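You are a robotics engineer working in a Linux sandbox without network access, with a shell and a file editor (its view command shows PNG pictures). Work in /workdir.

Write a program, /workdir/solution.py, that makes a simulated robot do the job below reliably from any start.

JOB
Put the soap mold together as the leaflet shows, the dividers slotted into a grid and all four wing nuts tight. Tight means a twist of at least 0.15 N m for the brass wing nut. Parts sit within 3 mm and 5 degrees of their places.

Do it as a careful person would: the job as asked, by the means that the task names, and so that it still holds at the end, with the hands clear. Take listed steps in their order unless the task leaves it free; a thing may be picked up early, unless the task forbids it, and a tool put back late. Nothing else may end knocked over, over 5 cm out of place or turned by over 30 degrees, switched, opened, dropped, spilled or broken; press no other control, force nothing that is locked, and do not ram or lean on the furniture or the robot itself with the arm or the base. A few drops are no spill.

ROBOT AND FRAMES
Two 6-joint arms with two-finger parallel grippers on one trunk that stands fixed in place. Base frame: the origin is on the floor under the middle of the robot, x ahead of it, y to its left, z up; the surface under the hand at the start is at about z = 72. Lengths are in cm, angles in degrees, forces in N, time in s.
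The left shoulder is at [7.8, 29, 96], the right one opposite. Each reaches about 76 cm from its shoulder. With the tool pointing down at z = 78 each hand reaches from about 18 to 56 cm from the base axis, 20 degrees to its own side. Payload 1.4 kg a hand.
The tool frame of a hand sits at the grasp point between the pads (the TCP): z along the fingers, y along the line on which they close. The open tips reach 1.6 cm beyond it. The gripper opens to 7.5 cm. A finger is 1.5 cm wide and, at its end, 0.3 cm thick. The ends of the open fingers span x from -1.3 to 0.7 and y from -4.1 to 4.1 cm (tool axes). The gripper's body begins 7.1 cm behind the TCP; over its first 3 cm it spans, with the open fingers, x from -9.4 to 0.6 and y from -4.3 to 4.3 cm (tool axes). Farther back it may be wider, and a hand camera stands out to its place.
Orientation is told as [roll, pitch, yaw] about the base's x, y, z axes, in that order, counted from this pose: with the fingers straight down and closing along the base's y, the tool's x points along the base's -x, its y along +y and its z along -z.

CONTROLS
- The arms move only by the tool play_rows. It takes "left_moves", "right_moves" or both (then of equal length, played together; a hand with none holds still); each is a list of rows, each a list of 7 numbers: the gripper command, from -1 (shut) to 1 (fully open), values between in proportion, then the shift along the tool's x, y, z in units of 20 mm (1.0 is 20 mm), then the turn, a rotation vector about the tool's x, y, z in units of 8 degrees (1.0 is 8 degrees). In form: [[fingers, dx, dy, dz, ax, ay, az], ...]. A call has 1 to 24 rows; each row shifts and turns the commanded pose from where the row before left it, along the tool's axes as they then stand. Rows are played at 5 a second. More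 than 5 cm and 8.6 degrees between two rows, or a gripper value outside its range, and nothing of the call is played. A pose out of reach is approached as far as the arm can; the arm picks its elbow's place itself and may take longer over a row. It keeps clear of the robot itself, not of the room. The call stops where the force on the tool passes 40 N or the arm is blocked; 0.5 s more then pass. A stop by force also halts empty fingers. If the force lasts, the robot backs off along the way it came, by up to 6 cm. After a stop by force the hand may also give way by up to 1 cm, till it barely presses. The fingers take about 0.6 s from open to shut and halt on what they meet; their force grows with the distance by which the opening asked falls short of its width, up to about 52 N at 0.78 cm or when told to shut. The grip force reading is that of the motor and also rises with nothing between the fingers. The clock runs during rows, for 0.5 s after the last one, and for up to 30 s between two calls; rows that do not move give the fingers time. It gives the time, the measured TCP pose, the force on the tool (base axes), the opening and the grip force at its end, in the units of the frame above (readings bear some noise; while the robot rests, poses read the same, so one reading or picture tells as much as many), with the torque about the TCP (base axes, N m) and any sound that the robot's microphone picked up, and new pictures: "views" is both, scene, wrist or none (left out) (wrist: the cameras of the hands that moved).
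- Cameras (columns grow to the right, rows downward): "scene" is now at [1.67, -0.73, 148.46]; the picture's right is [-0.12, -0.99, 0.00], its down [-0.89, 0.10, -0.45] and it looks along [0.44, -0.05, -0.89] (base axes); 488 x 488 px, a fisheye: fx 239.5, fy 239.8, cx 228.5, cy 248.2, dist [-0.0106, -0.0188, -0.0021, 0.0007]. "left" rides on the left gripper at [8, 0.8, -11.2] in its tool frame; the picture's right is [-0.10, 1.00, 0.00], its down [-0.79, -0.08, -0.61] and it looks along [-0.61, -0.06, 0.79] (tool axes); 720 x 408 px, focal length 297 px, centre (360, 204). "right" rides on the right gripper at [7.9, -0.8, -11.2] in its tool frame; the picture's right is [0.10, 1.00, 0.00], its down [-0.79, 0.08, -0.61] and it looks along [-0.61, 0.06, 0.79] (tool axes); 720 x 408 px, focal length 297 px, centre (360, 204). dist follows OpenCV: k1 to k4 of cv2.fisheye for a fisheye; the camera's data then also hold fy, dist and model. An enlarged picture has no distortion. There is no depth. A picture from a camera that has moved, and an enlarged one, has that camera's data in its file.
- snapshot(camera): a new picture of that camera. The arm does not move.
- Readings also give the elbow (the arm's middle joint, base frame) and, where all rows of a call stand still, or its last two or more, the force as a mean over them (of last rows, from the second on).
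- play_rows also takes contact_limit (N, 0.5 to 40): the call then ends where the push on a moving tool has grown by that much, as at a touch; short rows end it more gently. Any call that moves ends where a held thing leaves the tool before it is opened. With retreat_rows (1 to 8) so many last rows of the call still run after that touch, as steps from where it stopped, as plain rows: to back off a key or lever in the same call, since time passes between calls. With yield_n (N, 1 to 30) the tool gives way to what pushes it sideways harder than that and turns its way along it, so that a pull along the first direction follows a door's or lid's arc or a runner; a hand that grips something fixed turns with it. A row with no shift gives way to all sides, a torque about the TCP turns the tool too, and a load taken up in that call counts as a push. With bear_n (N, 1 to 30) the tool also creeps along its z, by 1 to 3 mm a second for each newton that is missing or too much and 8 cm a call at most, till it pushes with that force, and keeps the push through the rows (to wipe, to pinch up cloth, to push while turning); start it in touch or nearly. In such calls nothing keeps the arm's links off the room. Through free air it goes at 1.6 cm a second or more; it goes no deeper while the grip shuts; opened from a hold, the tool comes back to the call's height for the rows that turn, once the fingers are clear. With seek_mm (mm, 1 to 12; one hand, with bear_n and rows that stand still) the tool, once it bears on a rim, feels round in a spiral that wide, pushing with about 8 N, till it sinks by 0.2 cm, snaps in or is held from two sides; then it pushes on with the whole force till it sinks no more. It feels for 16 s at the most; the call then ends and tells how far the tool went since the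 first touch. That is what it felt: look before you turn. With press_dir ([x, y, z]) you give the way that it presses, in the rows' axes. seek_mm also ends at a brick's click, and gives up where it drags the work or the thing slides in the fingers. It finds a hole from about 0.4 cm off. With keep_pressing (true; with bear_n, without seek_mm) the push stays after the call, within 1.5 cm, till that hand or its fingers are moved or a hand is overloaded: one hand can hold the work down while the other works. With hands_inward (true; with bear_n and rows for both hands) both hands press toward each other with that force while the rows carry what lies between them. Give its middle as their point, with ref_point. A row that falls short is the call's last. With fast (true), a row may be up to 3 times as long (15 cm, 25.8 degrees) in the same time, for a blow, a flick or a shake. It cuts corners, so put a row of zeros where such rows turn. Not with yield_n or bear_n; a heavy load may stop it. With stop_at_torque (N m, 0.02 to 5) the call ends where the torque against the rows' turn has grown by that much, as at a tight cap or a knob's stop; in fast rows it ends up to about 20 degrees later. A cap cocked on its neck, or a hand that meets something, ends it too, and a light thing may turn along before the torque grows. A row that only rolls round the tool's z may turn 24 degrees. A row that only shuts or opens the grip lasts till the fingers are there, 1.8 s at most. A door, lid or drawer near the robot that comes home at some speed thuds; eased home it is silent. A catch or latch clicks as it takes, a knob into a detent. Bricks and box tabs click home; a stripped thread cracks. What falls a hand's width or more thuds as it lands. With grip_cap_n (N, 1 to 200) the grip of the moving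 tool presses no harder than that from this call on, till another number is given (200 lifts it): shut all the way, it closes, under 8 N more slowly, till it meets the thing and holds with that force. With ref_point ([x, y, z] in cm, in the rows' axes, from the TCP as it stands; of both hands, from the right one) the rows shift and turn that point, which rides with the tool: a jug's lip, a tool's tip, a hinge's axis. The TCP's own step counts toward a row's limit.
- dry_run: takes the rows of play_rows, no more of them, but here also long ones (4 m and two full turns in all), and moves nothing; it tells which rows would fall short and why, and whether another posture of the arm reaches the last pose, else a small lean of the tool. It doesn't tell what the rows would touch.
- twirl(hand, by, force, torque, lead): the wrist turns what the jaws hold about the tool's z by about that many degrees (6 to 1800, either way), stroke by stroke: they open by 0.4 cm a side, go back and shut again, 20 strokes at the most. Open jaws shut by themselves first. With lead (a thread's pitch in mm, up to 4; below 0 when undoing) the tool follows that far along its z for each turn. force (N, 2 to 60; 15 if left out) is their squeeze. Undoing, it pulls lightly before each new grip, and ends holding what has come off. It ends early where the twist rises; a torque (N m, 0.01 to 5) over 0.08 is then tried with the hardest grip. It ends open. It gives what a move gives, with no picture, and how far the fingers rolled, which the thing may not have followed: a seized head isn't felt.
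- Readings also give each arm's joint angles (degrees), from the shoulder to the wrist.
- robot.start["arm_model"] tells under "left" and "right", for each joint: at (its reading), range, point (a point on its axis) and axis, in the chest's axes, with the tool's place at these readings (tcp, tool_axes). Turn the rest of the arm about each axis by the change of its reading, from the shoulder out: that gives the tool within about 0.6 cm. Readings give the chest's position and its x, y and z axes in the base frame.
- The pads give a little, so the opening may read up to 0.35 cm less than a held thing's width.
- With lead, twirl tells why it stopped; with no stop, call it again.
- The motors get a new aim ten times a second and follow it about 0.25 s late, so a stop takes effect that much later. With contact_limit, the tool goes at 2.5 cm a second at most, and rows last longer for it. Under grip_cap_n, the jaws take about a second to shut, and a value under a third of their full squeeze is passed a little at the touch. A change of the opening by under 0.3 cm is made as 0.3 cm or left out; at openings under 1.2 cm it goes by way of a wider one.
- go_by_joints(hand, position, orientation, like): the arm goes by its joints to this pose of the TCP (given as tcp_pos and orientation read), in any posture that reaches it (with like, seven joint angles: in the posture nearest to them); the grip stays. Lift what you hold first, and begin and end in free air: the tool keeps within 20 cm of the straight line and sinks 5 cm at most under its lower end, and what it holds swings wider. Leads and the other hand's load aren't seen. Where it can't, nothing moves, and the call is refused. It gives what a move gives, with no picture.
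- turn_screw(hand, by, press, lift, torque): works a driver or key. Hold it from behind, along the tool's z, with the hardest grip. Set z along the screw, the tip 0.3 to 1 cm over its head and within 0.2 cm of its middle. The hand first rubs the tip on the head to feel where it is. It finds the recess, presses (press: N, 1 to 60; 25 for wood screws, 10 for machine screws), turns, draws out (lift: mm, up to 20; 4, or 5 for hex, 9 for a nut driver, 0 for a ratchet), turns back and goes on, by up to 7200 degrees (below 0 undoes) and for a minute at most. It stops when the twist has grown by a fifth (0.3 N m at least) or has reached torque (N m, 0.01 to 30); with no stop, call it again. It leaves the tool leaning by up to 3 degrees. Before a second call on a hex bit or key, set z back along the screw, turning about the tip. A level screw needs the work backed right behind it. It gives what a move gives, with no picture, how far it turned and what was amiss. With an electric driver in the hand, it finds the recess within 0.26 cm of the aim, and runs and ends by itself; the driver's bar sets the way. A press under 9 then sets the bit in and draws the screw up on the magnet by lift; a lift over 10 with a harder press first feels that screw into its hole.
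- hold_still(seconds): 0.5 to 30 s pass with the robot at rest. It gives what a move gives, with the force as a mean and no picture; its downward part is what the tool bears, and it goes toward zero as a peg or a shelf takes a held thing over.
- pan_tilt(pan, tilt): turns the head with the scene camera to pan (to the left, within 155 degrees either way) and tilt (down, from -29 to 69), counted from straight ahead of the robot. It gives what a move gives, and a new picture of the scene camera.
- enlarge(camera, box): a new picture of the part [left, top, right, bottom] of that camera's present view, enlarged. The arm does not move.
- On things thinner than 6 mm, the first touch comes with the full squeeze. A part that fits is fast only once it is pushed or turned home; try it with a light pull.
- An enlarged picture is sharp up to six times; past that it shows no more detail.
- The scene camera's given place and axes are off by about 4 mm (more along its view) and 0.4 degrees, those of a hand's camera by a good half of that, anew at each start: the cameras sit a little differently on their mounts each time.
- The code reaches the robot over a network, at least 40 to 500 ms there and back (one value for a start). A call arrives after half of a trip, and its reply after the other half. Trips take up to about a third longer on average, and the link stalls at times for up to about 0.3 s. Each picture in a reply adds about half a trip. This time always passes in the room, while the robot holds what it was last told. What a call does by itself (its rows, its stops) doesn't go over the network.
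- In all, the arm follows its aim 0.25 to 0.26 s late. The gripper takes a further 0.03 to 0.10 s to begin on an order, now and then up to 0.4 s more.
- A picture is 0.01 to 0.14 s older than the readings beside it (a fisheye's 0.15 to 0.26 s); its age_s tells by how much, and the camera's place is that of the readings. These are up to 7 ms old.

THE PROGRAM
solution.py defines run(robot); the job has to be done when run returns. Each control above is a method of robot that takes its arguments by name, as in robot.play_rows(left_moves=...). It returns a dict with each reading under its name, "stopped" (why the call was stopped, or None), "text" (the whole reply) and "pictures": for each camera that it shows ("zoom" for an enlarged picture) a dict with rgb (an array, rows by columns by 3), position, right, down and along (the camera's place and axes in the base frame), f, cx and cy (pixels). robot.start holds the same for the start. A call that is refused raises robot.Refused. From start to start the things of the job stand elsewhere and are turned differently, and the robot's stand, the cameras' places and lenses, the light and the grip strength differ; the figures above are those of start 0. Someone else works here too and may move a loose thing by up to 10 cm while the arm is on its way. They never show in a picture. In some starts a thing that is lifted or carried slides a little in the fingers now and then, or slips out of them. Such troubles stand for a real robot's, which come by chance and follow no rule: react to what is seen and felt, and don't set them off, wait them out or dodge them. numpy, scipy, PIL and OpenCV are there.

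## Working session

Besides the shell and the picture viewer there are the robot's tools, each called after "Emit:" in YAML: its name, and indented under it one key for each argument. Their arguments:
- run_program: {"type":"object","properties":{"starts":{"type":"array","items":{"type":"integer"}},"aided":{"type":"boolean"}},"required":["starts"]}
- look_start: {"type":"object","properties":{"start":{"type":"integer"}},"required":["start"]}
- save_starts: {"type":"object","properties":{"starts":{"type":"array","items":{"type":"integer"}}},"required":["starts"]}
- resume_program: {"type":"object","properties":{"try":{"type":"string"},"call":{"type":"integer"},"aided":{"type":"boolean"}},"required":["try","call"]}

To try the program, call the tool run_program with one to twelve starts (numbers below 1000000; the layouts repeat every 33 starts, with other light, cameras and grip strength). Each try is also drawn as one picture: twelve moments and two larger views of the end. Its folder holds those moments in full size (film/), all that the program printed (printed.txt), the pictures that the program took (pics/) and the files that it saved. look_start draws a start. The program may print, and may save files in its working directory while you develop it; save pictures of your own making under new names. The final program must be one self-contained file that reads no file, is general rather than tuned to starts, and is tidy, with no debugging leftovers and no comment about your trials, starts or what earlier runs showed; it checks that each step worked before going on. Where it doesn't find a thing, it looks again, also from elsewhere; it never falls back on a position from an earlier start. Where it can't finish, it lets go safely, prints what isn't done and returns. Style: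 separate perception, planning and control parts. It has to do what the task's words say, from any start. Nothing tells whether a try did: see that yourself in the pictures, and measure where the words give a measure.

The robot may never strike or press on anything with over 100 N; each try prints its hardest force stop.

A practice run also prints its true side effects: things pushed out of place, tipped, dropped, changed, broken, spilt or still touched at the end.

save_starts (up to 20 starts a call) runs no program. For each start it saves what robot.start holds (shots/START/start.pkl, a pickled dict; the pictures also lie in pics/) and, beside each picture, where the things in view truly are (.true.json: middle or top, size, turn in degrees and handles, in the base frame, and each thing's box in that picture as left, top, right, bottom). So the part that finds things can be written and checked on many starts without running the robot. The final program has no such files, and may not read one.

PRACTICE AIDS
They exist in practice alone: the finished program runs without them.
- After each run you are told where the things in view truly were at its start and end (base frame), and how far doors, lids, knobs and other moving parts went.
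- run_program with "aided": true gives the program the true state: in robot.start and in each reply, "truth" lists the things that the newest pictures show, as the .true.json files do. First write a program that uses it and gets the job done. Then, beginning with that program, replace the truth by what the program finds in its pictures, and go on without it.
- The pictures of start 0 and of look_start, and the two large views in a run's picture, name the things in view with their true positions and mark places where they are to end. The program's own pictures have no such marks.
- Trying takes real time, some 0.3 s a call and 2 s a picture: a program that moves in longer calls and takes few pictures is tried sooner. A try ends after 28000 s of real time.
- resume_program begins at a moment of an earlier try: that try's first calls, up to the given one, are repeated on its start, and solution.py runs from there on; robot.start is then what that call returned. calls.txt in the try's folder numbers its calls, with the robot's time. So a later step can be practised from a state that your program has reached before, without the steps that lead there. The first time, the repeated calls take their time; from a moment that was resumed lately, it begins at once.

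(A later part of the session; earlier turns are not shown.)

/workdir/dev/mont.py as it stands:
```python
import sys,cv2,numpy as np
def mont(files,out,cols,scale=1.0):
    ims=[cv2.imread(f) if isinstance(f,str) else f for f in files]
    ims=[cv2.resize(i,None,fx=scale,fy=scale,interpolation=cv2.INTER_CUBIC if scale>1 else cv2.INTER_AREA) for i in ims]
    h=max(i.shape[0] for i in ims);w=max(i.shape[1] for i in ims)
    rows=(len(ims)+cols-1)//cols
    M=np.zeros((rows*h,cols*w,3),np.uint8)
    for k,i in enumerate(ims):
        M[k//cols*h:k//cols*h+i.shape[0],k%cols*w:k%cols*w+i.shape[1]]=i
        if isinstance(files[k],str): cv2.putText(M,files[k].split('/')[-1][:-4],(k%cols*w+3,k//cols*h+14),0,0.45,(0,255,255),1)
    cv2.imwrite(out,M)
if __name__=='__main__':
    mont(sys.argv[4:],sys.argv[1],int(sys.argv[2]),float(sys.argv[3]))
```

View /workdir/runs/056_start103/look_0123_1.jpg

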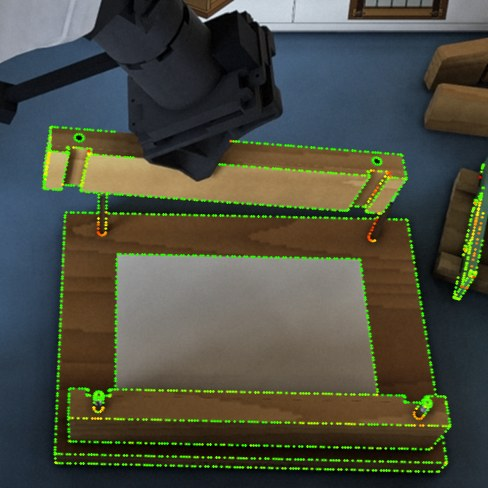

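View /workdir/runs/056_start103/look_0123_0.jpg

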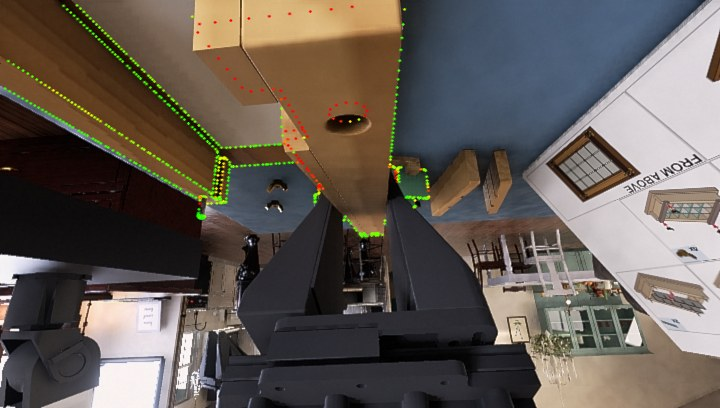

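```bash
cd /workdir; cat dev/src/d_arm.py | sed -n 60,147p; cat dev/src/f_control.py
```

```text
    pitch = np.arctan2(ahead[..., 2], rotation[..., 2, 2])
    out = np.hypot(wrist[..., 0], wrist[..., 1]) - WRIST_LINK[2] * np.sin(pitch) - SHOULDER_LINK[0]
    up = wrist[..., 2] - WRIST_LINK[2] * np.cos(pitch)
    upper, fore, span = UPPER_ARM[2], length(FOREARM), np.hypot(out, up)
    with np.errstate(invalid="ignore"):
        shoulder = np.arctan2(out, up) - np.arccos((upper ** 2 + span ** 2 - fore ** 2) / (2 * upper * span))
        elbow = np.arccos((span ** 2 - upper ** 2 - fore ** 2) / (2 * upper * fore)) \
            - np.arctan2(FOREARM[0], FOREARM[2])
    return np.stack([heading, shoulder, elbow, pitch - shoulder - elbow,
                     -np.arcsin(np.clip(aside[..., 2], -1, 1)), np.arctan2(aside[..., 0], aside[..., 1])], -1)


def read_tools(joints, side):
    """The tool's poses as the robot reads them, for many sets of joint angles."""
    poses = np.tile(frame(SHOULDER * (1, side, 1)), (len(joints), 1, 1))
    for angles, axis, link in zip(joints.T, JOINT_AXES, LINKS):
        poses[:, :3, :3] = poses[:, :3, :3] @ Rotation.from_rotvec(np.outer(angles, axis)).as_matrix()
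        poses[:, :3, 3] += poses[:, :3, :3] @ link
    return poses @ frame(rotation=TOOL_DOWN)


def wrist_axes(joints):
    """For many sets of joint angles, the wrist link's axes: along its roll motor, across, and up."""
    return Rotation.from_euler("yz", np.column_stack([joints[:, 1:4].sum(1), joints[:, 0]])).as_matrix()


def body_margin(joints, side):
    """How far the hand stays from where the robot keeps it off its trunk and off its own shoulder."""
    tools = read_tools(joints, side)
    x, y, z = np.moveaxis(carried(tools, HAND_OUTLINE), 2, 0)
    trunk = np.max([x - TRUNK[0], np.abs(y) - TRUNK[1], z - TRUNK[2]], 0)
    shoulder = np.hypot(x - SHOULDER[0], y - side * SHOULDER[1]) - 7.5
    roll = carried(tools, np.array([HAND_LINK * (1, 0, 1)]))[:, 0]
    up = wrist_axes(joints)[:, :, 2]
    wrist = [np.linalg.norm(np.clip(np.abs(place) - WRIST_BAR, 0, None), axis=1) - radius
             for place, radius in ((roll, 6.0), (roll - WRIST_LINK[2] * up, 7.0))]
    return np.min([trunk.min(1), shoulder.min(1), *wrist], 0)


def joint_margin(joints):
    """How far the joints are from their nearest limit; negative if out of reach."""
    return np.nan_to_num(np.minimum(joints - JOINT_LOW, JOINT_HIGH - joints), nan=-1.0).min(-1)


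def read_joints(reply, hand):
    """The joint angles that agree best with all of a reply's rounded readings."""
    side = HANDS[hand]
    coarse = joints_from_reading(reply[hand + "_joint angles"], side)
    chain = Chain(coarse, side)
    tool = frame(reply[hand + "_tcp_pos"], tool_rotation(reply[hand + "_orientation"]))
    weights = np.r_[[1 / 0.012] * 3, [1 / (0.1 * DEG)] * 3]
    rates = np.vstack([chain.rates() * weights[:, None], np.eye(6) / (0.1 * DEG),
                       chain.rates(chain.places[2])[:3] * (np.arange(6) < 2) / 0.012])
    misses = np.r_[twist_between(chain.tool, tool) * weights, np.zeros(6),
                   (reply[hand + "_elbow"] - chain.places[2]) / 0.012]
    return coarse + np.linalg.lstsq(rates, misses, rcond=None)[0]


class ArmModel:
    """Where the tool truly is at given joint angles.

    The errors are the joints' offsets, a twist of the shoulder and a twist of the hand.
    """

    SPREAD = np.r_[np.array([1, 1.2, 1.5, 3, 3, 4]) * DEG, [1.5] * 3, [0.8 * DEG] * 3, [0.4] * 3, [0.4 * DEG] * 3]
    NOISE = np.r_[[0.08] * 3, [0.2 * DEG] * 3]

    def __init__(self, side, errors=np.zeros(18)):
        self.side, self.offsets = side, errors[:6]
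        self.shoulder = twisted(np.eye(4), errors[6:12], SHOULDER * (1, side, 1))
        self.hand = twisted(np.eye(4), errors[12:], np.zeros(3))

    def tool(self, joints):
        return self.shoulder @ Chain(joints + self.offsets, self.side).tool @ self.hand

    def joints_for(self, tools):
        return solve_joints(inverse(self.shoulder) @ tools @ inverse(self.hand), self.side) - self.offsets

    @classmethod
    def learnt(cls, side, sightings):
        """The model that fits pairs of joint angles and true tool poses."""
        def misses(sigmas):
            model = cls(side, sigmas * cls.SPREAD)
            raw = np.concatenate([twist_between(model.tool(q), tool) / cls.NOISE for q, tool in sightings])
            return np.r_[3 * np.sign(raw) * np.sqrt(2 * np.hypot(1, raw / 3) - 2), sigmas]
        return cls(side, least_squares(misses, np.zeros(18), diff_step=1e-4).x * cls.SPREAD)


# ======================================================================================
# Control: moving the soft arms and looking through their cameras
# ======================================================================================

LAG = np.array([0.25, 0.3, 0.26, 0.21, 0.29, 0.31]) * DEG   # how far friction holds a joint behind its command
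SHOULDER_LAG = 0.011 * DEG                                  # how that grows at the shoulder with each cm of reach
SCATTER = 0.12 * DEG                                        # how unevenly a joint comes to rest
BACKLASH = 0.08 * DEG
ROWS_PER_CALL = 24
OUT_OF_REACH = "a pose was out of reach"
JOINT_CHOICES = [np.array(choice) for choice in itertools.product((False, True), repeat=6)]


class Arm:
    """What is known of one arm: its readings, its command and what it holds."""

    def __init__(self, hand, reply):
        self.hand, self.side = hand, HANDS[hand]
        self.model = ArmModel(self.side)
        self.joints = read_joints(reply, hand)
        self.command = self.joints.copy()
        self.drive = np.zeros(6)          # the way in which each joint was last driven, from -1 to 1
        self.slack = np.zeros(6)          # the side of its backlash on which each joint stands
        self.trim = np.eye(4)             # what the last look added to the model's tool pose
        self.picture, self.tint = reply["pictures"][hand], np.zeros(3)
        self.mount = inverse(Chain(self.joints, self.side).tool) @ told_pose(self.picture)
        self.width = self.opening = reply[hand + "_grip_width"]
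        self.load = self.hold = None      # the held body, and its pose in the tool's axes
        self.settled_hold = None          # that pose as it was at the grip, or after the last plain slide

    @property
    def true_joints(self):
        return self.joints - BACKLASH * self.slack

    @property
    def tool(self):
        return self.trim @ self.model.tool(self.true_joints)

    @property
    def stretched(self):
        """An arm that is nearly straight goes on swaying for a while after a move."""
        return self.joints[2] < -42 * DEG

    @property
    def parked(self):
        return np.abs(self.joints - posture(PARKED, self.side)).max() < 5 * DEG

    @property
    def lag(self):
        reach = length((Chain(self.joints, self.side).tool[:3, 3] - SHOULDER * (1, self.side, 1))[:2])
        return LAG + SHOULDER_LAG * reach * (np.arange(6) == 1)

    def joints_for(self, tools):
        return self.model.joints_for(inverse(self.trim) @ tools)

    def read(self, reply):
        joints = read_joints(reply, self.hand)
        self.slack = np.clip(self.slack + (joints - self.joints) / (2 * BACKLASH), -1, 1)
        self.joints, self.width = joints, reply[self.hand + "_grip_width"]
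        if self.load:
            self.load.pose = self.tool @ self.hold

    def take_hold(self, body, hold):
        self.load, self.hold, self.settled_hold = body, hold, hold
        body.pose = self.tool @ hold

    def press_depth(self, newtons):
        """How far below what it touches the tool is to be led, to press with about that force."""
        return float(np.clip(newtons * Chain(self.joints, self.side).give(Z), 0.15, 1.2))

    def links(self):
        """The arm as it stands, for telling what it hides from the head camera."""
        places = apply(self.model.shoulder, Chain(self.joints + self.model.offsets, self.side).places)
        links = [Body("robot", frame(a, tool_axes(b - a, Y + 0.01 * X)), shape)
                 for a, b, shape in zip(places[1:], places[2:], ARM_LINKS)]
        return links + [Body("robot", self.tool, CAMERA_STICK)]

    def row_to(self, command):
        step = inverse(Chain(self.command, self.side).tool) @ Chain(command, self.side).tool
        self.command = command
        fingers = np.clip(2 * self.opening / FULL_OPENING - 1, -1, 1)
        return [float(v) for v in (fingers, *step[:3, 3] / 2, *turn_of(step[:3, :3]) / (8 * DEG))]

    def commands_along(self, path):
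        """Commands that lead the joints along a path, ahead of them by their friction."""
        commands, before, lag = [], self.joints, self.lag
        for joints in path:
            self.drive = np.clip(self.drive + (joints - before) / SCATTER, -1, 1)
            commands.append(joints + self.drive * lag)
            before = joints
        return commands

    def learn_command(self, moved):
        """After a move in free air the readings show where the command stands."""
        miss = self.joints + self.drive * self.lag - self.command
        self.command = self.command + miss * moved * np.where(np.abs(miss) > 4 * SCATTER, 0.85, 0.35)

    def best_step(self, goal, point, weights):
        """The joint turns that bring the tool nearest to a goal; a joint that turns also adds its scatter."""
        tool = self.tool
        miss = twist_between(tool, goal)
        miss[:3] = apply(goal @ inverse(tool), point) - point
        miss = weights @ miss
        rates = weights @ Chain(self.true_joints + self.model.offsets, self.side).rates(
            apply(inverse(self.trim @ self.model.shoulder), point))
        best, least = None, np.inf
        for choice in JOINT_CHOICES:
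            step = np.zeros(6)
            step[choice] = np.linalg.lstsq(rates[:, choice], miss, rcond=None)[0]
            cost = ((rates @ step - miss) ** 2).sum() + ((rates[:, choice] * SCATTER) ** 2).sum()
            if cost < least:
                best, least = step, cost
        return best, length(miss)


def spaced(side, waypoints, pace, degrees=7.5):
    """Joint angles through waypoints, a row apart at a pace in cm per row, easing in and out."""
    waypoints = np.array(waypoints)
    if np.isnan(waypoints).any():
        raise Trouble("a path leaves the arm's reach")
    dense = [waypoints[0]]
    for a, b in zip(waypoints, waypoints[1:]):
        dense += list(np.linspace(a, b, int(np.abs(b - a).max() / (4 * DEG)) + 2)[1:])
    tools = [Chain(joints, side).tool for joints in dense]
    steps = [twist_between(a, b) for a, b in zip(tools, tools[1:])]
    times = np.cumsum([0] + [max(length(s[:3]) / pace, length(s[3:]) / (degrees * DEG), 1e-6) for s in steps])
    count = int(np.ceil(times[-1])) + (times[-1] > 3)
    speeds = np.ones(max(count, 1))
    if times[-1] > 3:
        speeds[[0, -1]] = 0.5
    moments = np.cumsum(speeds) / speeds.sum() * times[-1]
    return list(np.column_stack([np.interp(moments, times, column) for column in np.array(dense).T]))


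class Rig:
    """The robot: two arms and the head camera."""

    HEAD_TILT = 58
    OVERVIEW = ([68, 175, 218, 325], [158, 175, 308, 325], [250, 175, 400, 325])

    def __init__(self, robot):
        self.robot, self.reply = robot, robot.start
        self.arms = [Arm(hand, robot.start) for hand in HANDS]
        self.head_error, self.tint, self.stop, self.pan = np.eye(4), np.zeros(3), None, 0
        self.fisheye = robot.start["pictures"]["scene"]

    def _read(self, reply):
        self.reply = reply
        for arm in self.arms:
            arm.read(reply)
        return reply

    def send(self, commands, **options):
        """Plays joint commands for one arm or both; tells whether they ran without a stop."""
        rows = {arm: [] for arm in commands}
        for i in range(max(len(path) for path in commands.values())):
            goals = {arm: path[min(i, len(path) - 1)] for arm, path in commands.items()}
            steps = [twist_between(Chain(arm.command, arm.side).tool, Chain(goal, arm.side).tool)
                     for arm, goal in goals.items()]
            pieces = int(max(max(length(s[:3]) / 4.6, length(s[3:]) / (8.2 * DEG)) for s in steps)) + 1
            for arm, goal in goals.items():
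                rows[arm] += [arm.row_to(joints) for joints in np.linspace(arm.command, goal, pieces + 1)[1:]]
        count = len(next(iter(rows.values())))
        for first in range(0, count, ROWS_PER_CALL):
            moves = {arm.hand + "_moves": rows[arm][first:first + ROWS_PER_CALL] for arm in commands}
            last = first + ROWS_PER_CALL >= count
            given = {key: value for key, value in options.items() if last or key != "views"}
            reply = self._read(self.robot.play_rows(**moves, **given))
            self.stop = reply["stopped"] or (OUT_OF_REACH if "out of reach" in reply["text"] else None)
            if self.stop:
                for arm in commands:
                    arm.command, arm.drive = arm.joints.copy(), np.zeros(6)
                return False
        return True

    def follow(self, paths, free=True, **options):
        """Leads arms along paths of joint angles; free says that they touch nothing."""
        before = {arm: arm.joints for arm in paths}
        done = self.send({arm: arm.commands_along(path) for arm, path in paths.items()}, **options)
        if done and free:
            for arm in paths:
                arm.learn_command(np.abs(arm.joints - before[arm]) > 3 * SCATTER)
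        return done

    def line_path(self, arm, goals, pace):
        """Joint angles along straight lines from where the tool is through some poses."""
        poses = [arm.tool]
        for goal in goals:
            start, twist = poses[-1], twist_between(poses[-1], goal)
            count = int(max(length(twist[:3]) / 1.5, length(twist[3:]) / (6 * DEG))) + 1
            poses += [blend(start, goal, (i + 1) / count) for i in range(count)]
        return spaced(arm.side, [arm.joints, *arm.joints_for(np.array(poses[1:]))], pace)

    def line(self, arm, *goals, pace=1.5, free=True, **options):
        return self.follow({arm: self.line_path(arm, goals, pace)}, free, **options)

    def nudge(self, arm, goal, point, tolerances, free=True):
        """Turns single joints to bring a point, given in the tool's axes, toward its place at a goal.

        The tolerances are for shifts along and turns about three axes: along the pads, across them, and up.
        Tells False if there is nothing to gain.
        """
        across = unit(goal[:3, 1] * (1, 1, 0))
        weights = np.kron(np.eye(2), [np.cross(across, Z), across, Z]) / np.array(tolerances)[:, None]
        step, miss = arm.best_step(goal, apply(arm.tool, point), weights)
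        if miss < 1.2 or not step.any():
            return False
        before, moved = arm.joints, step != 0
        arm.drive = np.where(moved, np.sign(step), 0.5 * arm.drive)
        backlash = moved * BACKLASH * (arm.drive - arm.slack)
        done = self.send({arm: [before + step + backlash + arm.drive * arm.lag]})
        if done and free:
            arm.learn_command(moved * np.where(np.abs(arm.joints - before) > SCATTER, 1, 0.7))
        return done

    def settle(self, arm, goal, point, tolerances, tries):
        for _ in range(tries):
            if not self.nudge(arm, goal, point, tolerances):
                break

    def press(self, arm, newtons):
        """Bears straight down from where the arm stands."""
        bend = Chain(arm.joints, arm.side).bend(-Z * newtons)
        arm.drive = np.sign(bend) * (np.abs(bend) > 0.7 * arm.lag)
        return self.send({arm: [arm.joints + share * bend + arm.drive * arm.lag for share in (0.5, 1)]})

    def land(self, arm, tools, newtons):
        """Leads the tool through some poses, a row apart, and bears down at the last one."""
        path = arm.joints_for(np.array(tools))
        if np.isnan(path).any():
            raise Trouble("a path leaves the arm's reach")
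        commands, bend = arm.commands_along(path), Chain(path[-1], arm.side).bend(-Z * newtons)
        return self.send({arm: commands + [commands[-1] + share * bend for share in (0.2, 0.6, 1)]})

    def pause(self, seconds):
        self._read(self.robot.hold_still(seconds=seconds))

    def set_opening(self, arms, opening, **options):
        """Opens the fingers to a width, or shuts them."""
        for arm in arms:
            arm.opening = opening
        self.send({arm: [arm.command] for arm in arms}, **options)

    # ---- cameras ----

    def hand_view(self, arm, picture=None):
        picture = picture or self.robot.snapshot(camera=arm.hand)["pictures"][arm.hand]
        return View(picture, arm.tool @ arm.mount, gripper_bodies(arm.tool, arm.width), tint=arm.tint)

    def close_view(self, arm, point, span):
        """An enlarged picture of a hand's camera that shows a span in cm round a point."""
        whole = View(arm.picture, arm.tool @ arm.mount)
        pixel, depth = whole.project(point)
        half = np.clip(span * whole.f / depth / whole.size[1], 1 / 6, 0.9) * whole.size / 2
        middle = np.clip(pixel, half, whole.size - half)
        box = [int(v) for v in (*(middle - half), *(middle + half))]
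        return self.hand_view(arm, self.robot.enlarge(camera=arm.hand, box=box)["pictures"]["zoom"])

    def aim_head(self, pan):
        self.pan = pan
        self.fisheye = self._read(self.robot.pan_tilt(pan=pan, tilt=self.HEAD_TILT))["pictures"]["scene"]

    def head_view(self, box):
        picture = self.robot.enlarge(camera="scene", box=[int(v) for v in box])["pictures"]["zoom"]
        return View(picture, self.head_error @ told_pose(picture),
                    [body for arm in self.arms for body in gripper_bodies(arm.tool, arm.width)],
                    [body for arm in self.arms for body in arm.links()], self.tint)

    def head_view_of(self, point, span):
        """An enlarged picture of the head camera that shows a span in cm round a point."""
        local = apply(inverse(self.head_error @ told_pose(self.fisheye)), point)
        middle = unit(local[:2]) * angle_between(local, Z) * self.fisheye["f"] + (self.fisheye["cx"], self.fisheye["cy"])
        half = max(span / 2 / length(local) * self.fisheye["f"], 41)
        return self.head_view([*(middle - half), *(middle + half)])

    def overview(self):
        return [self.head_view(box) for box in self.OVERVIEW]
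```

```bash
cd /workdir; python3 - <<'E'
import pickle,numpy as np
np.set_printoptions(precision=2,suppress=True,linewidth=200)
L=pickle.load(open('runs/056_start118/log.pkl','rb'))
for i in range(505,520):
    n,k,r,_=L[i]
    print(i,n,round(r['time'],1),len(k.get('right_moves',[])) if isinstance(k,dict) else '',r['right_tcp_pos'],r['right_orientation'],r['right_joint angles'],r['right_ft_force'],r['right_grip_width'],r['stopped'])
E
```

```text
505 play_rows 916.8 24 [56.6, -15.72, 82.2] [-1.2, -15.5, 55.6] [15.9, 62.3, 0.0, 45.2, 59.7, 81.1, -38.5] [2.4, 0.1, 0.5] 3.49 None
506 play_rows 918.8 6 [52.96, -0.59, 77.81] [-3.3, -17.7, 77.7] [32.1, 71.9, 0.0, 36.6, 56.6, 79.8, -43.8] [-6.6, -3.4, 1.2] 3.49 None
507 hold_still 920.4 0 [52.91, -0.55, 77.82] [-3.3, -17.7, 77.8] [32.2, 71.8, 0.0, 36.7, 56.6, 79.8, -43.8] [-5.0, -3.7, -0.2] 3.49 NoneTraceback (most recent call last):
  File "<stdin>", line 6, in <module>
KeyError: 'time'
```

```bash
cd /workdir; python3 - <<'E'
import pickle,numpy as np
np.set_printoptions(precision=2,suppress=True,linewidth=200)
L=pickle.load(open('runs/056_start118/log.pkl','rb'))
for i in range(505,520):
    n,k,r,_=L[i]
    if 'time' not in r: continue
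    print(i,n,round(r['time'],1),len(k.get('right_moves',[])) if isinstance(k,dict) else '',r['right_tcp_pos'],r['right_orientation'],r['right_joint angles'],r['right_ft_force'],r['right_grip_width'],r['stopped'])
    if 510<=i<=515: print('     ',np.array(k['right_moves'])[-2:].tolist())
E
```

```text
505 play_rows 916.8 24 [56.6, -15.72, 82.2] [-1.2, -15.5, 55.6] [15.9, 62.3, 0.0, 45.2, 59.7, 81.1, -38.5] [2.4, 0.1, 0.5] 3.49 None
506 play_rows 918.8 6 [52.96, -0.59, 77.81] [-3.3, -17.7, 77.7] [32.1, 71.9, 0.0, 36.6, 56.6, 79.8, -43.8] [-6.6, -3.4, 1.2] 3.49 None
507 hold_still 920.4 0 [52.91, -0.55, 77.82] [-3.3, -17.7, 77.8] [32.2, 71.8, 0.0, 36.7, 56.6, 79.8, -43.8] [-5.0, -3.7, -0.2] 3.49 None
510 play_rows 922.9 5 [54.76, 1.17, 77.5] [-6.1, -20.2, 79.9] [32.6, 78.9, 0.0, 23.7, 58.9, 79.6, -44.5] [-6.2, -4.8, 6.3] 3.49 None
      [[-0.06666666666666665, 0.06567019162060461, 0.03517706395927789, 0.4916472333047963, 0.00489401417232495, 0.0041954347444899814, 0.027697822162946577], [-0.06666666666666665, 0.034222939724319446, 0.014975783659263442, 0.24558657037526643, 0.002460102006204506, 0.002080478924694679, 0.0001414237702736161]]
511 play_rows 923.8 1 [52.14, -0.46, 74.11] [-0.6, -15.4, 78.0] [32.6, 79.6, 0.0, 29.1, 60.0, 79.5, -44.3] [-4.3, -3.0, 7.1] 3.49 None
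      [[-0.06666666666666665, 0.9036755944550379, 0.6533562001670816, 0.8982831313734572, -0.34863726458679783, 0.2011396249274502, 0.0827884973925257]]
512 play_rows 924.6 1 [52.87, -0.09, 74.85] [-1.8, -16.8, 78.2] [32.5, 79.4, 0.0, 28.0, 59.4, 79.3, -44.2] [-5.4, -3.4, 7.6] 3.46 None
      [[-0.06666666666666665, -0.5632138653176213, -0.47469105443961723, 0.03382721584685555, 0.19192462911930402, -0.355669205214137, -0.14189808550488187]]
513 play_rows 925.5 1 [52.21, -0.46, 73.93] [0.2, -16.2, 77.6] [32.2, 80.1, 0.0, 28.5, 60.0, 78.4, -44.2] [5.5, 2.8, 8.5] 3.46 None
      [[-0.06666666666666665, -0.20776255952722877, -0.15698582622287205, 0.1292997422013542, 0.04517781383241005, -0.20669365784360164, -0.03254657350305017]]
514 play_rows 926.4 1 [52.61, -0.14, 74.31] [-1.2, -16.5, 77.0] [32.5, 79.9, 0.0, 28.3, 59.1, 79.4, -43.1] [-7.9, -6.1, 6.9] 3.46 None
      [[-0.06666666666666665, -0.570663634445923, -0.41874459298312416, -0.027764106903781283, 0.3970352778175077, -0.10671372614999759, -0.09547461901143535]]
515 play_rows 927.4 1 [54.78, 1.67, 74.53] [-6.1, -21.1, 79.5] [32.9, 80.2, 0.0, 28.0, 52.6, 79.2, -43.6] [-2.8, -1.6, 4.6] 1.37 None
      [[-1.0, 0.0, 0.0, 0.0, 0.0, 0.0, 0.0]]
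516 play_rows 928.6 3 [56.23, 2.7, 75.13] [-9.4, -24.7, 80.9] [32.7, 78.6, 0.0, 31.0, 46.5, 78.6, -43.6] [8.4, 4.6, -1.4] 1.37 None
517 play_rows 932.2 15 [43.94, -11.07, 83.77] [-4.0, -18.5, 117.7] [25.0, 35.6, 0.0, 89.5, 51.7, 71.4, -91.6] [-4.0, -2.0, 1.0] 1.37 None
```

```bash
cd /workdir; cat > /tmp/sway.py <<'E'
import pickle,glob,numpy as np
np.set_printoptions(precision=2,suppress=True,linewidth=200)
rows=[]
for f in sorted(glob.glob('runs/05[0-6]_start*/log.pkl')):
    try: L=pickle.load(open(f,'rb'))
    except Exception as e: continue
    prev=None
    for i in range(2,len(L)):
        n,k,r,_=L[i]
        if n=='hold_still' and L[i-1][0]=='play_rows':
            p=L[i-1][2]; kk=L[i-1][1]
            j=i-2
            while 'time' not in L[j][2]: j-=1
            for h in ('left','right'):
                if h+'_moves' in kk:
                    d=np.linalg.norm(np.array(r[h+'_tcp_pos'])-p[h+'_tcp_pos'])
                    m=np.array(kk[h+'_moves'])
                    rows.append((r[h+'_joint angles'][3],d,L[j][2][h+'_joint angles'][3],p[h+'_joint angles'][3],len(m),2*np.linalg.norm(m[-2:,1:4],axis=1).sum(),r[h+'_tcp_pos'][2]-p[h+'_tcp_pos'][2]))
rows=np.array(rows);print(len(rows))
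for a,b in ((0,15),(15,20),(20,25),(25,30),(30,35),(35,42)):
    s=rows[(rows[:,0]>=a)&(rows[:,0]<b)]
    if len(s): print(a,b,len(s),np.percentile(s[:,1],[50,75,90,100]))
print(rows[np.argsort(-rows[:,1])[:25]])
E
python3 /tmp/sway.py; grep -n "views" dev/src/g_calib.py | head
```

```text
164
20 25 1 [0.09 0.09 0.09 0.09]
25 30 4 [0.04 0.06 0.06 0.06]
30 35 22 [0.03 0.08 0.21 0.26]
35 42 45 [0.03 0.05 0.06 0.12]
[[30.8   0.26 97.   31.1  23.    2.53 -0.05]
 [32.7   0.24 32.   32.3   3.    1.35  0.22]
 [45.4   0.24 97.1  45.5  20.    4.31  0.06]
 [33.4   0.22 34.6  33.2   1.    0.34 -0.17]
 [44.4   0.2  51.2  44.8   1.    1.98  0.06]
 [43.3   0.17 48.1  43.2   3.    2.34  0.16]
 [32.2   0.16 41.9  32.2   1.    1.25 -0.1 ]
 [45.6   0.14 48.6  45.5  17.    2.86 -0.14]
 [43.8   0.14 48.8  43.8   5.    2.66  0.01]
 [45.5   0.14 53.5  45.2  12.    3.86 -0.11]
 [45.    0.14 95.8  44.8  11.    2.37 -0.11]
 [42.5   0.13 42.9  42.6   3.    3.3   0.1 ]
 [45.7   0.13 46.   45.7   3.    1.36  0.09]
 [37.6   0.12 91.1  37.9  18.    2.7  -0.02]
 [46.4   0.11 44.8  46.2  15.    2.59 -0.08]
 [45.3   0.11 47.   45.3   3.    1.41  0.07]
 [43.1   0.11 45.1  43.1   3.    1.41  0.07]
 [45.2   0.11 43.9  45.2   5.    3.33 -0.1 ]
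 [40.4   0.1  66.7  40.4  16.    3.2  -0.09]
 [42.1   0.09 42.7  42.2   3.    1.39  0.05]
 [45.9   0.09 48.4  45.9   3.    2.42  0.09]
 [45.4   0.09 45.   45.4   3.    1.31  0.02]
 [30.4   0.09 51.6  30.6   5.    1.95  0.06]
 [23.2   0.09 48.4  23.1   5.    1.92 -0.08]
 [46.1   0.09 47.5  46.1   3.    1.47  0.08]]
17:def calibrate_mount(arm, views):
20:    mean = dict(views[0].picture, rgb=np.mean([view.rgb for view in views], 0))
29:def calibrate(rig, things, head_views):
35:        rig.follow({arm: path + path[-1:] for arm, path in paths.items()}, views="wrist")
55:    hand_views = [view for arm in rig.arms for _, view in sights[arm]]
57:        freedoms = [Freedom(head_views, head_views[0].eye, spread_of(0.5, 0.5))] \
58:            + [Freedom([view], view.eye, spread_of(0.5, 1.0)) for view in hand_views] \
60:        fit(head_views + hand_views, targets, freedoms, things, searches=0, gap=8.0)
61:    rig.head_error = head_views[0].pose @ inverse(head_views[0].told)
62:    rig.tint = rig.tint + tint_of(head_views, things)
```

```bash
cd /workdir; cat > /tmp/seen.py <<'E'
import glob,re,numpy as np,collections
np.set_printoptions(precision=2,suppress=True,linewidth=200)
seen=collections.defaultdict(list); shut=collections.defaultdict(list); hts=collections.defaultdict(list); al=collections.defaultdict(list)
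for f in sorted(glob.glob('runs/04[4-9]_start*/trace.txt')+glob.glob('runs/05[0-6]_start*/trace.txt')):
    kind=None;last=None;nal=0
    for l in open(f):
        w=l.split()
        if len(w)<3: continue
        num=lambda s:[float(x) for x in re.findall(r'-?\d+\.?\d*(?:e-?\d+)?',s)]
        if w[2]=='take': kind=' '.join(l.split('[')[0].split()[4:])
        if w[2]=='seen' and kind!='nut': seen[kind].append((num(l.split('seen')[1])[0],f.split('/')[1],w[0]))
        if w[2]=='shut': v=num(l.split('shut')[1]); shut[kind].append((np.linalg.norm(v[1:4]),f.split('/')[1],w[0],v))
        if w[2]=='tap':
            last=num(l.split('[')[1])[2]
            if w[3]=='True': hts[kind].append((last,f.split('/')[1],w[0]))
for k,v in seen.items():
    v.sort(); print('seen',k,len(v),v[:5],np.percentile([a[0] for a in v],[5,50]))
for k,v in shut.items():
    v.sort(key=lambda a:-a[0]); print('shut',k,len(v),[(round(a[0],2),a[1],a[2]) for a in v[:5]],np.percentile([a[0] for a in v],[50,95]))
for k,v in hts.items():
    v.sort(); print('height',k,len(v),v[:2],v[-3:],np.percentile([a[0] for a in v],[5,50,95]))
E
python3 /tmp/seen.py
```

```text
seen long wall 92 [(0.21, '056_start103', '168'), (0.53, '051_start70', '119'), (0.61, '051_start60', '153'), (0.63, '044_start77', '130'), (0.66, '051_start56', '127')] [0.66 0.78]
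seen short wall 93 [(0.13, '056_start103', '190'), (0.18, '056_start103', '193'), (0.48, '056_start86', '187'), (0.49, '053_start109', '182'), (0.52, '051_start53', '189')] [0.53 0.64]
seen white divider 92 [(0.37, '053_start69', '240'), (0.38, '044_start51', '307'), (0.38, '053_start69', '224'), (0.38, '053_start72', '250'), (0.43, '051_start53', '236')] [0.44 0.52]
seen green divider 184 [(0.24, '051_start70', '273'), (0.25, '053_start108', '344'), (0.29, '056_start90', '281'), (0.3, '044_start85', '480'), (0.31, '056_start103', '289')] [0.35 0.46]
seen bar 92 [(0.29, '056_start103', '430'), (0.3, '056_start94', '582'), (0.32, '051_start62', '386'), (0.36, '044_start51', '423'), (0.38, '044_start47', '429')] [0.39 0.5 ]
seen None 23 [(0.07, '052_start40', '5'), (0.08, '052_start40', '14'), (0.08, '052_start40', '18'), (0.08, '052_start40', '9'), (0.23, '050_start40', '161')] [0.08 0.49]
shut long wall 125 [(np.float64(0.51), '044_start85', '117'), (np.float64(0.5), '044_start45', '56'), (np.float64(0.44), '051_start54', '137'), (np.float64(0.42), '051_start62', '163'), (np.float64(0.41), '051_start53', '121')] [0.18 0.41]
shut nut 476 [(np.float64(1.78), '056_start118', '515'), (np.float64(1.21), '044_start45', '845'), (np.float64(1.14), '044_start48', '65'), (np.float64(1.09), '056_start92', '64'), (np.float64(0.97), '044_start47', '603')] [0.12 0.33]
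shut short wall 146 [(np.float64(1.35), '044_start49', '173'), (np.float64(1.03), '056_start63', '133'), (np.float64(0.88), '053_start73', '195'), (np.float64(0.86), '044_start51', '195'), (np.float64(0.82), '044_start85', '241')] [0.24 0.65]
shut white divider 100 [(np.float64(1.43), '056_start118', '210'), (np.float64(0.87), '044_start85', '331'), (np.float64(0.69), '044_start85', '352'), (np.float64(0.52), '053_start73', '265'), (np.float64(0.49), '044_start45', '225')] [0.22 0.47]
shut green divider 190 [(np.float64(0.58), '056_start86', '227'), (np.float64(0.5), '044_start85', '385'), (np.float64(0.42), '051_start57', '217'), (np.float64(0.42), '051_start54', '249'), (np.float64(0.41), '056_start92', '397')] [0.18 0.38]
shut bar 112 [(np.float64(0.81), '044_start47', '436'), (np.float64(0.65), '044_start42', '452'), (np.float64(0.65), '051_start61', '346'), (np.float64(0.58), '044_start45', '377'), (np.float64(0.39), '056_start94', '321')] [0.17 0.38]
height long wall 92 [(-0.22, '053_start109', '120'), (-0.12, '056_start91', '100')] [(0.09, '051_start62', '171'), (0.11, '051_start58', '125'), (2.71, '056_start103', '157')] [-0.08  0.    0.06]
height short wall 92 [(-0.32, '053_start69', '201'), (-0.19, '044_start77', '174')] [(0.18, '044_start42', '292'), (0.2, '056_start92', '222'), (0.33, '051_start55', '170')] [-0.16  0.    0.04]
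height white divider 92 [(-0.3, '044_start34', '338'), (-0.24, '056_start94', '179')] [(0.06, '056_start91', '185'), (0.07, '053_start109', '283'), (0.27, '053_start67', '371')] [-0.18  0.    0.  ]
height green divider 368 [(-0.23, '051_start62', '308'), (-0.23, '051_start70', '264')] [(0.21, '056_start89', '265'), (0.43, '053_start71', '339'), (0.43, '053_start71', '342')] [-0.02  0.    0.  ]
height bar 92 [(-0.48, '056_start94', '577'), (-0.38, '053_start67', '519')] [(0.18, '053_start67', '484'), (0.25, '051_start61', '334'), (0.29, '051_start56', '354')] [-0.28 -0.03  0.12]
height nut 190 [(-0.39, '056_start92', '601'), (-0.32, '051_start70', '411')] [(0.29, '053_start107', '774'), (0.35, '053_start107', '575'), (0.37, '044_start47', '547')] [-0.14  0.    0.13]
```

```bash
cd /workdir; cat > /tmp/rd.py <<'E'
import pickle,numpy as np,sys
np.set_printoptions(precision=2,suppress=True,linewidth=200)
def show(run,a,b):
    L=pickle.load(open(f'runs/{run}/log.pkl','rb'));print(run)
    for i in range(a,b+1):
        n,k,r,_=L[i]
        if 'time' not in r: continue
        for h in ('left','right'):
            if h+'_moves' in k or n=='hold_still':
                m=np.array(k.get(h+'_moves',np.zeros((1,7))))
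                if n=='hold_still' and r[h+'_tcp_pos'][2]>90: continue
                print(i,n[:4],h[0],round(r['time'],1),len(m),(m[:,1:4].sum(0)*2).round(1),r[h+'_tcp_pos'],np.array(r[h+'_joint angles'])[[0,1,3,4,5,6]],r[h+'_ft_force'],r[h+'_grip_width'],r['stopped'] or '', 'REACH' if 'reach' in r['text'] else '')
if __name__=='__main__':
    for s in sys.argv[1:]:
        run,a,b=s.split(':');show(run,int(a),int(b))
E
python3 /tmp/rd.py 056_start118:204:211 044_start45:838:846 056_start92:58:65 056_start103:119:133; grep -n "JOINT_HIGH\b.*=\|JOINT_LOW\b.*=" dev/src/*.py
```

```text
056_start118
205 play l 380.9 19 [-22.3  26.3   5.5] [58.42, 35.76, 79.14] [-6.4 66.6 43.9 55.6 90.4  2.6] [10.9, 1.4, -1.1] 2.52  
206 hold l 382.5 1 [0. 0. 0.] [58.4, 35.78, 79.13] [-6.4 66.6 44.  55.6 90.4  2.6] [10.1, 1.2, -1.1] 2.52  
209 play l 387.9 7 [-0.6 -0.1  2.1] [60.25, 36.01, 79.17] [-6.4 67.5 42.4 52.4 90.5  2.7] [-8.8, -1.0, 1.7] 2.52  
210 play l 388.8 1 [0. 0. 0.] [60.22, 36.0, 79.05] [-6.4 67.7 42.3 52.5 90.5  2.7] [2.1, -0.4, 0.9] 0.29  
211 play l 390.0 3 [-1.8 -0.4 -3.7] [60.75, 35.93, 82.22] [-6.2 66.1 38.5 56.3 90.5  2.7] [-5.0, 0.4, -1.6] 0.29  
044_start45
839 play l 1686.5 5 [0.8 0.3 3.7] [64.35, 8.66, 72.06] [ 14.3  88.2  22.5  39.1  59.7 -33.8] [6.2, -0.8, -3.4] 4.61  
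840 play l 1687.7 1 [-1.8  0.4 -1. ] [65.7, 8.19, 74.47] [ 14.2  87.4  20.   38.8  59.  -33.8] [5.6, -1.0, -2.1] 4.61  
841 play l 1688.9 1 [ 0.3 -0.1 -0.1] [65.47, 8.21, 74.66] [ 14.3  87.5  19.2  40.3  59.1 -34.1] [-2.9, 1.7, 1.0] 4.61  
842 play l 1690.0 1 [ 1.  -0.2  0.3] [65.24, 8.44, 74.11] [ 14.3  86.   23.2  38.3  59.6 -33.7] [1.2, 0.1, -0.7] 4.61  
843 play l 1691.2 1 [-1.   0.1 -0.4] [65.62, 8.28, 75.09] [ 14.2  84.1  25.4  36.5  59.3 -33.7] [-8.8, 2.3, 2.4] 4.61  
844 play l 1694.8 1 [0. 0. 0.] [65.47, 8.25, 74.76] [ 14.2  84.1  26.2  36.   58.8 -33.5] [-7.0, 1.9, 0.0] 0.0  
845 play l 1695.9 1 [0. 0. 0.] [65.52, 8.23, 74.84] [ 14.2  84.1  26.   36.   58.8 -33.5] [-6.5, 1.6, 0.1] 0.0  
846 play l 1697.3 1 [0. 0. 0.] [65.67, 8.12, 75.3] [ 14.2  84.5  24.3  37.   58.8 -33.5] [7.4, -1.3, -1.9] 4.67  
056_start92
59 play l 141.7 5 [-0.2  0.7  3.7] [29.06, -13.87, 75.42] [58.7 73.3 39.7 65.  88.4 36.2] [-0.1, -0.2, 1.7] 3.07  
60 play l 142.7 1 [-0.2 -0.2 -0.2] [29.12, -13.93, 75.19] [58.7 73.6 39.8 64.5 88.4 36.4] [-0.6, -0.2, 1.0] 3.07  
61 play l 143.7 1 [ 0.1  0.1 -0. ] [28.84, -13.58, 74.61] [58.7 73.7 41.1 64.  88.4 36.4] [-5.4, 7.6, 0.1] 3.07  
62 play l 144.7 1 [-0.4 -0.4 -0.6] [29.06, -13.82, 74.94] [58.7 73.5 40.5 64.  88.4 36.5] [-6.3, 8.2, 0.9] 3.07  
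63 play l 145.6 1 [-0.2 -0.3 -0.5] [29.26, -14.32, 75.68] [58.7 73.4 38.9 64.7 88.1 36.6] [-0.2, -0.4, -0.2] 3.07  
64 play l 146.8 1 [0. 0. 0.] [29.28, -14.49, 76.26] [58.7 72.7 38.9 64.9 87.8 36.5] [1.9, -2.1, -0.2] 0.0  
65 play l 147.9 1 [0. 0. 0.] [29.29, -14.5, 76.31] [58.7 73.1 38.1 65.4 87.9 36.5] [-3.1, 3.1, -0.1] 3.1  
056_start103
119 play l 226.7 1 [0. 0. 0.] [54.68, 13.18, 76.03] [ 23.3  48.6  92.9   4.9 107.7  17.5] [-3.4, 0.8, 1.6] 2.15  
120 play l 227.9 3 [-2.4  0.1 -2.6] [54.1, 13.46, 77.5] [ 23.3  46.1  93.    8.5 107.7  17.5] [1.9, -1.8, -4.5] 2.15  
121 play l 232.9 22 [-13.  -20.4  -2.2] [46.08, -8.29, 86.13] [ 39.6  54.9  53.1  49.3  65.3 -48.7] [-2.2, 3.5, 0.3] 2.15  
124 play l 234.7 3 [-2.9  0.3 -1.1] [45.85, -8.28, 85.65] [ 39.1  52.2  60.1  42.8  63.5 -47.2] [1.1, 3.9, -2.3] 2.15  
127 play l 236.9 5 [-2.2  0.5  0.1] [45.73, -8.91, 86.04] [ 39.   52.   60.3  41.6  61.1 -47. ] [-2.7, 7.0, -3.4] 2.15  
130 play l 238.8 3 [-0.2  0.2  1.8] [46.02, -10.23, 86.0] [ 38.9  54.3  57.5  40.9  57.5 -47.5] [-11.9, 15.5, -2.0] 2.15  
133 play l 241.0 5 [-1.6  0.9  0.5] [46.62, -11.83, 86.84] [ 38.8  57.7  50.3  43.4  53.7 -49.6] [-8.0, 12.7, -2.5] 2.15  
dev/src/d_arm.py:11:JOINT_LOW = np.array([-140, -88, -62, -178, -88, -118]) * DEG      # the elbow is kept from straightening out
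dev/src/d_arm.py:12:JOINT_HIGH = np.array([140, 118, 85, -2, 88, 118]) * DEG
dev/src/d_arm.py:101:    return np.nan_to_num(np.minimum(joints - JOINT_LOW, JOINT_HIGH - joints), nan=-1.0).min(-1)
```

```bash
cd /workdir; sed -n 80,140p dev/lib.py; cat dev/smoke.py | head -40; ls runs/056_start103/*.pkl
```

```text
    sights=calibrate(rig,things,V)
    return robot,rig,things,V,sights

def offline(run,state,n,hand):
    """rig and bench from a saved state, with the readings of call n; pictures by call number"""
    run='/workdir/runs/'+run
    src=open('/workdir/dev/rig.py').read();i=src.index('def load_state');j=src.index('def run(')
    exec(src[i:j],globals())
    L=pickle.load(open(run+'/log.pkl','rb'));G=pic_groups(run);g=0;P={}
    for k,(name,kw,r,_) in enumerate(L):
        if k and (name in('snapshot','enlarge','pan_tilt') or kw.get('views')): g+=1;P[k]=G[g]
    class R:
        start=L[0][2];k=n
        def snapshot(s,**kw):
            s.k+=1;return {'pictures':{c:load_pic(f) for c,f in P[s.k].items()}}
        enlarge=snapshot
    rig,bench=load_state(R(),pickle.load(open(glob.glob(run+'/state_%04d*'%state)[0],'rb')))
    for k in range(state+1,n+1):
        if 'left_joint angles' in L[k][2]: rig._read(L[k][2])
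    for a in rig.arms: a.trim=np.eye(4)
    return rig,bench,rig.arms[hand=='right'],L
def truth_at(L,n,name):
    for k in range(n,0,-1):
        T=[t for t in L[k][2].get('truth',[]) if name in t['name']]
        if T: return T
def state_only(run,state):
    src=open('/workdir/dev/rig.py').read();i=src.index('def load_state');j=src.index('job_run=run')
    exec(src[i:j],globals())
    class R: start=None
    return load_state(R(),pickle.load(open(glob.glob('/workdir/runs/%s/state_%04d*'%(run,state))[0],'rb')))
def wrap(angle): return (angle + np.pi) % (2 * np.pi) - np.pi
def tool_degrees(rotation): return Rotation.from_matrix(rotation @ TOOL_DOWN).as_euler("xyz", degrees=True)
exec(open('/workdir/dev/lib.py').read())
rig,bench=state_only('053_start67',115)
for kind in ORDER:
    body=bench.loose(kind)[0]
    for fallen in (False,True)[:1+(kind in ('short wall','bar','green divider'))]:
        keep=body.pose
        if fallen: body.pose=shifted(rest_pose(kind,turn(Z*1.)@turn(X*np.pi/2)),np.r_[56,-3,0])
        route=Route(rig.arms,body,sum(bench.free_seats(kind),[]),bench.terrain(body),None,[grown(footprint(bench.base),3)])
        cost,pick=route.pick()
        arm=pick.arm;arm.load=body;arm.hold=inverse(pick.grasp)
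        print(kind,fallen,round(cost,2),route.move(arm).purpose,flush=True)
        arm.load=arm.hold=None;body.pose=keep
runs/056_start103/log.pkl
runs/056_start103/state_0013_calibrated.pkl
runs/056_start103/state_0093_drawn.pkl
runs/056_start103/state_0112_long_wall.pkl
runs/056_start103/state_0168_long_wall.pkl
runs/056_start103/state_0193_short_wall.pkl
runs/056_start103/state_0230_short_wall.pkl
runs/056_start103/state_0246_white_divider.pkl
runs/056_start103/state_0264_white_divider.pkl
runs/056_start103/state_0289_green_divider.pkl
runs/056_start103/state_0312_green_divider.pkl
runs/056_start103/state_0335_green_divider.pkl
runs/056_start103/state_0353_green_divider.pkl
runs/056_start103/state_0374_bar.pkl
runs/056_start103/state_0430_bar.pkl
runs/056_start103/state_0449_nut.pkl
runs/056_start103/state_0589_tight.pkl
runs/056_start103/state_0609_nut.pkl
runs/056_start103/state_0746_tight.pkl
runs/056_start103/state_0809_nut.pkl
runs/056_start103/state_0916_tight.pkl
runs/056_start103/state_1074_nut.pkl
runs/056_start103/state_1182_tight.pkl
runs/056_start103/state_1201_tight.pkl
runs/056_start103/state_1220_tight.pkl
runs/056_start103/state_1236_tight.pkl
```

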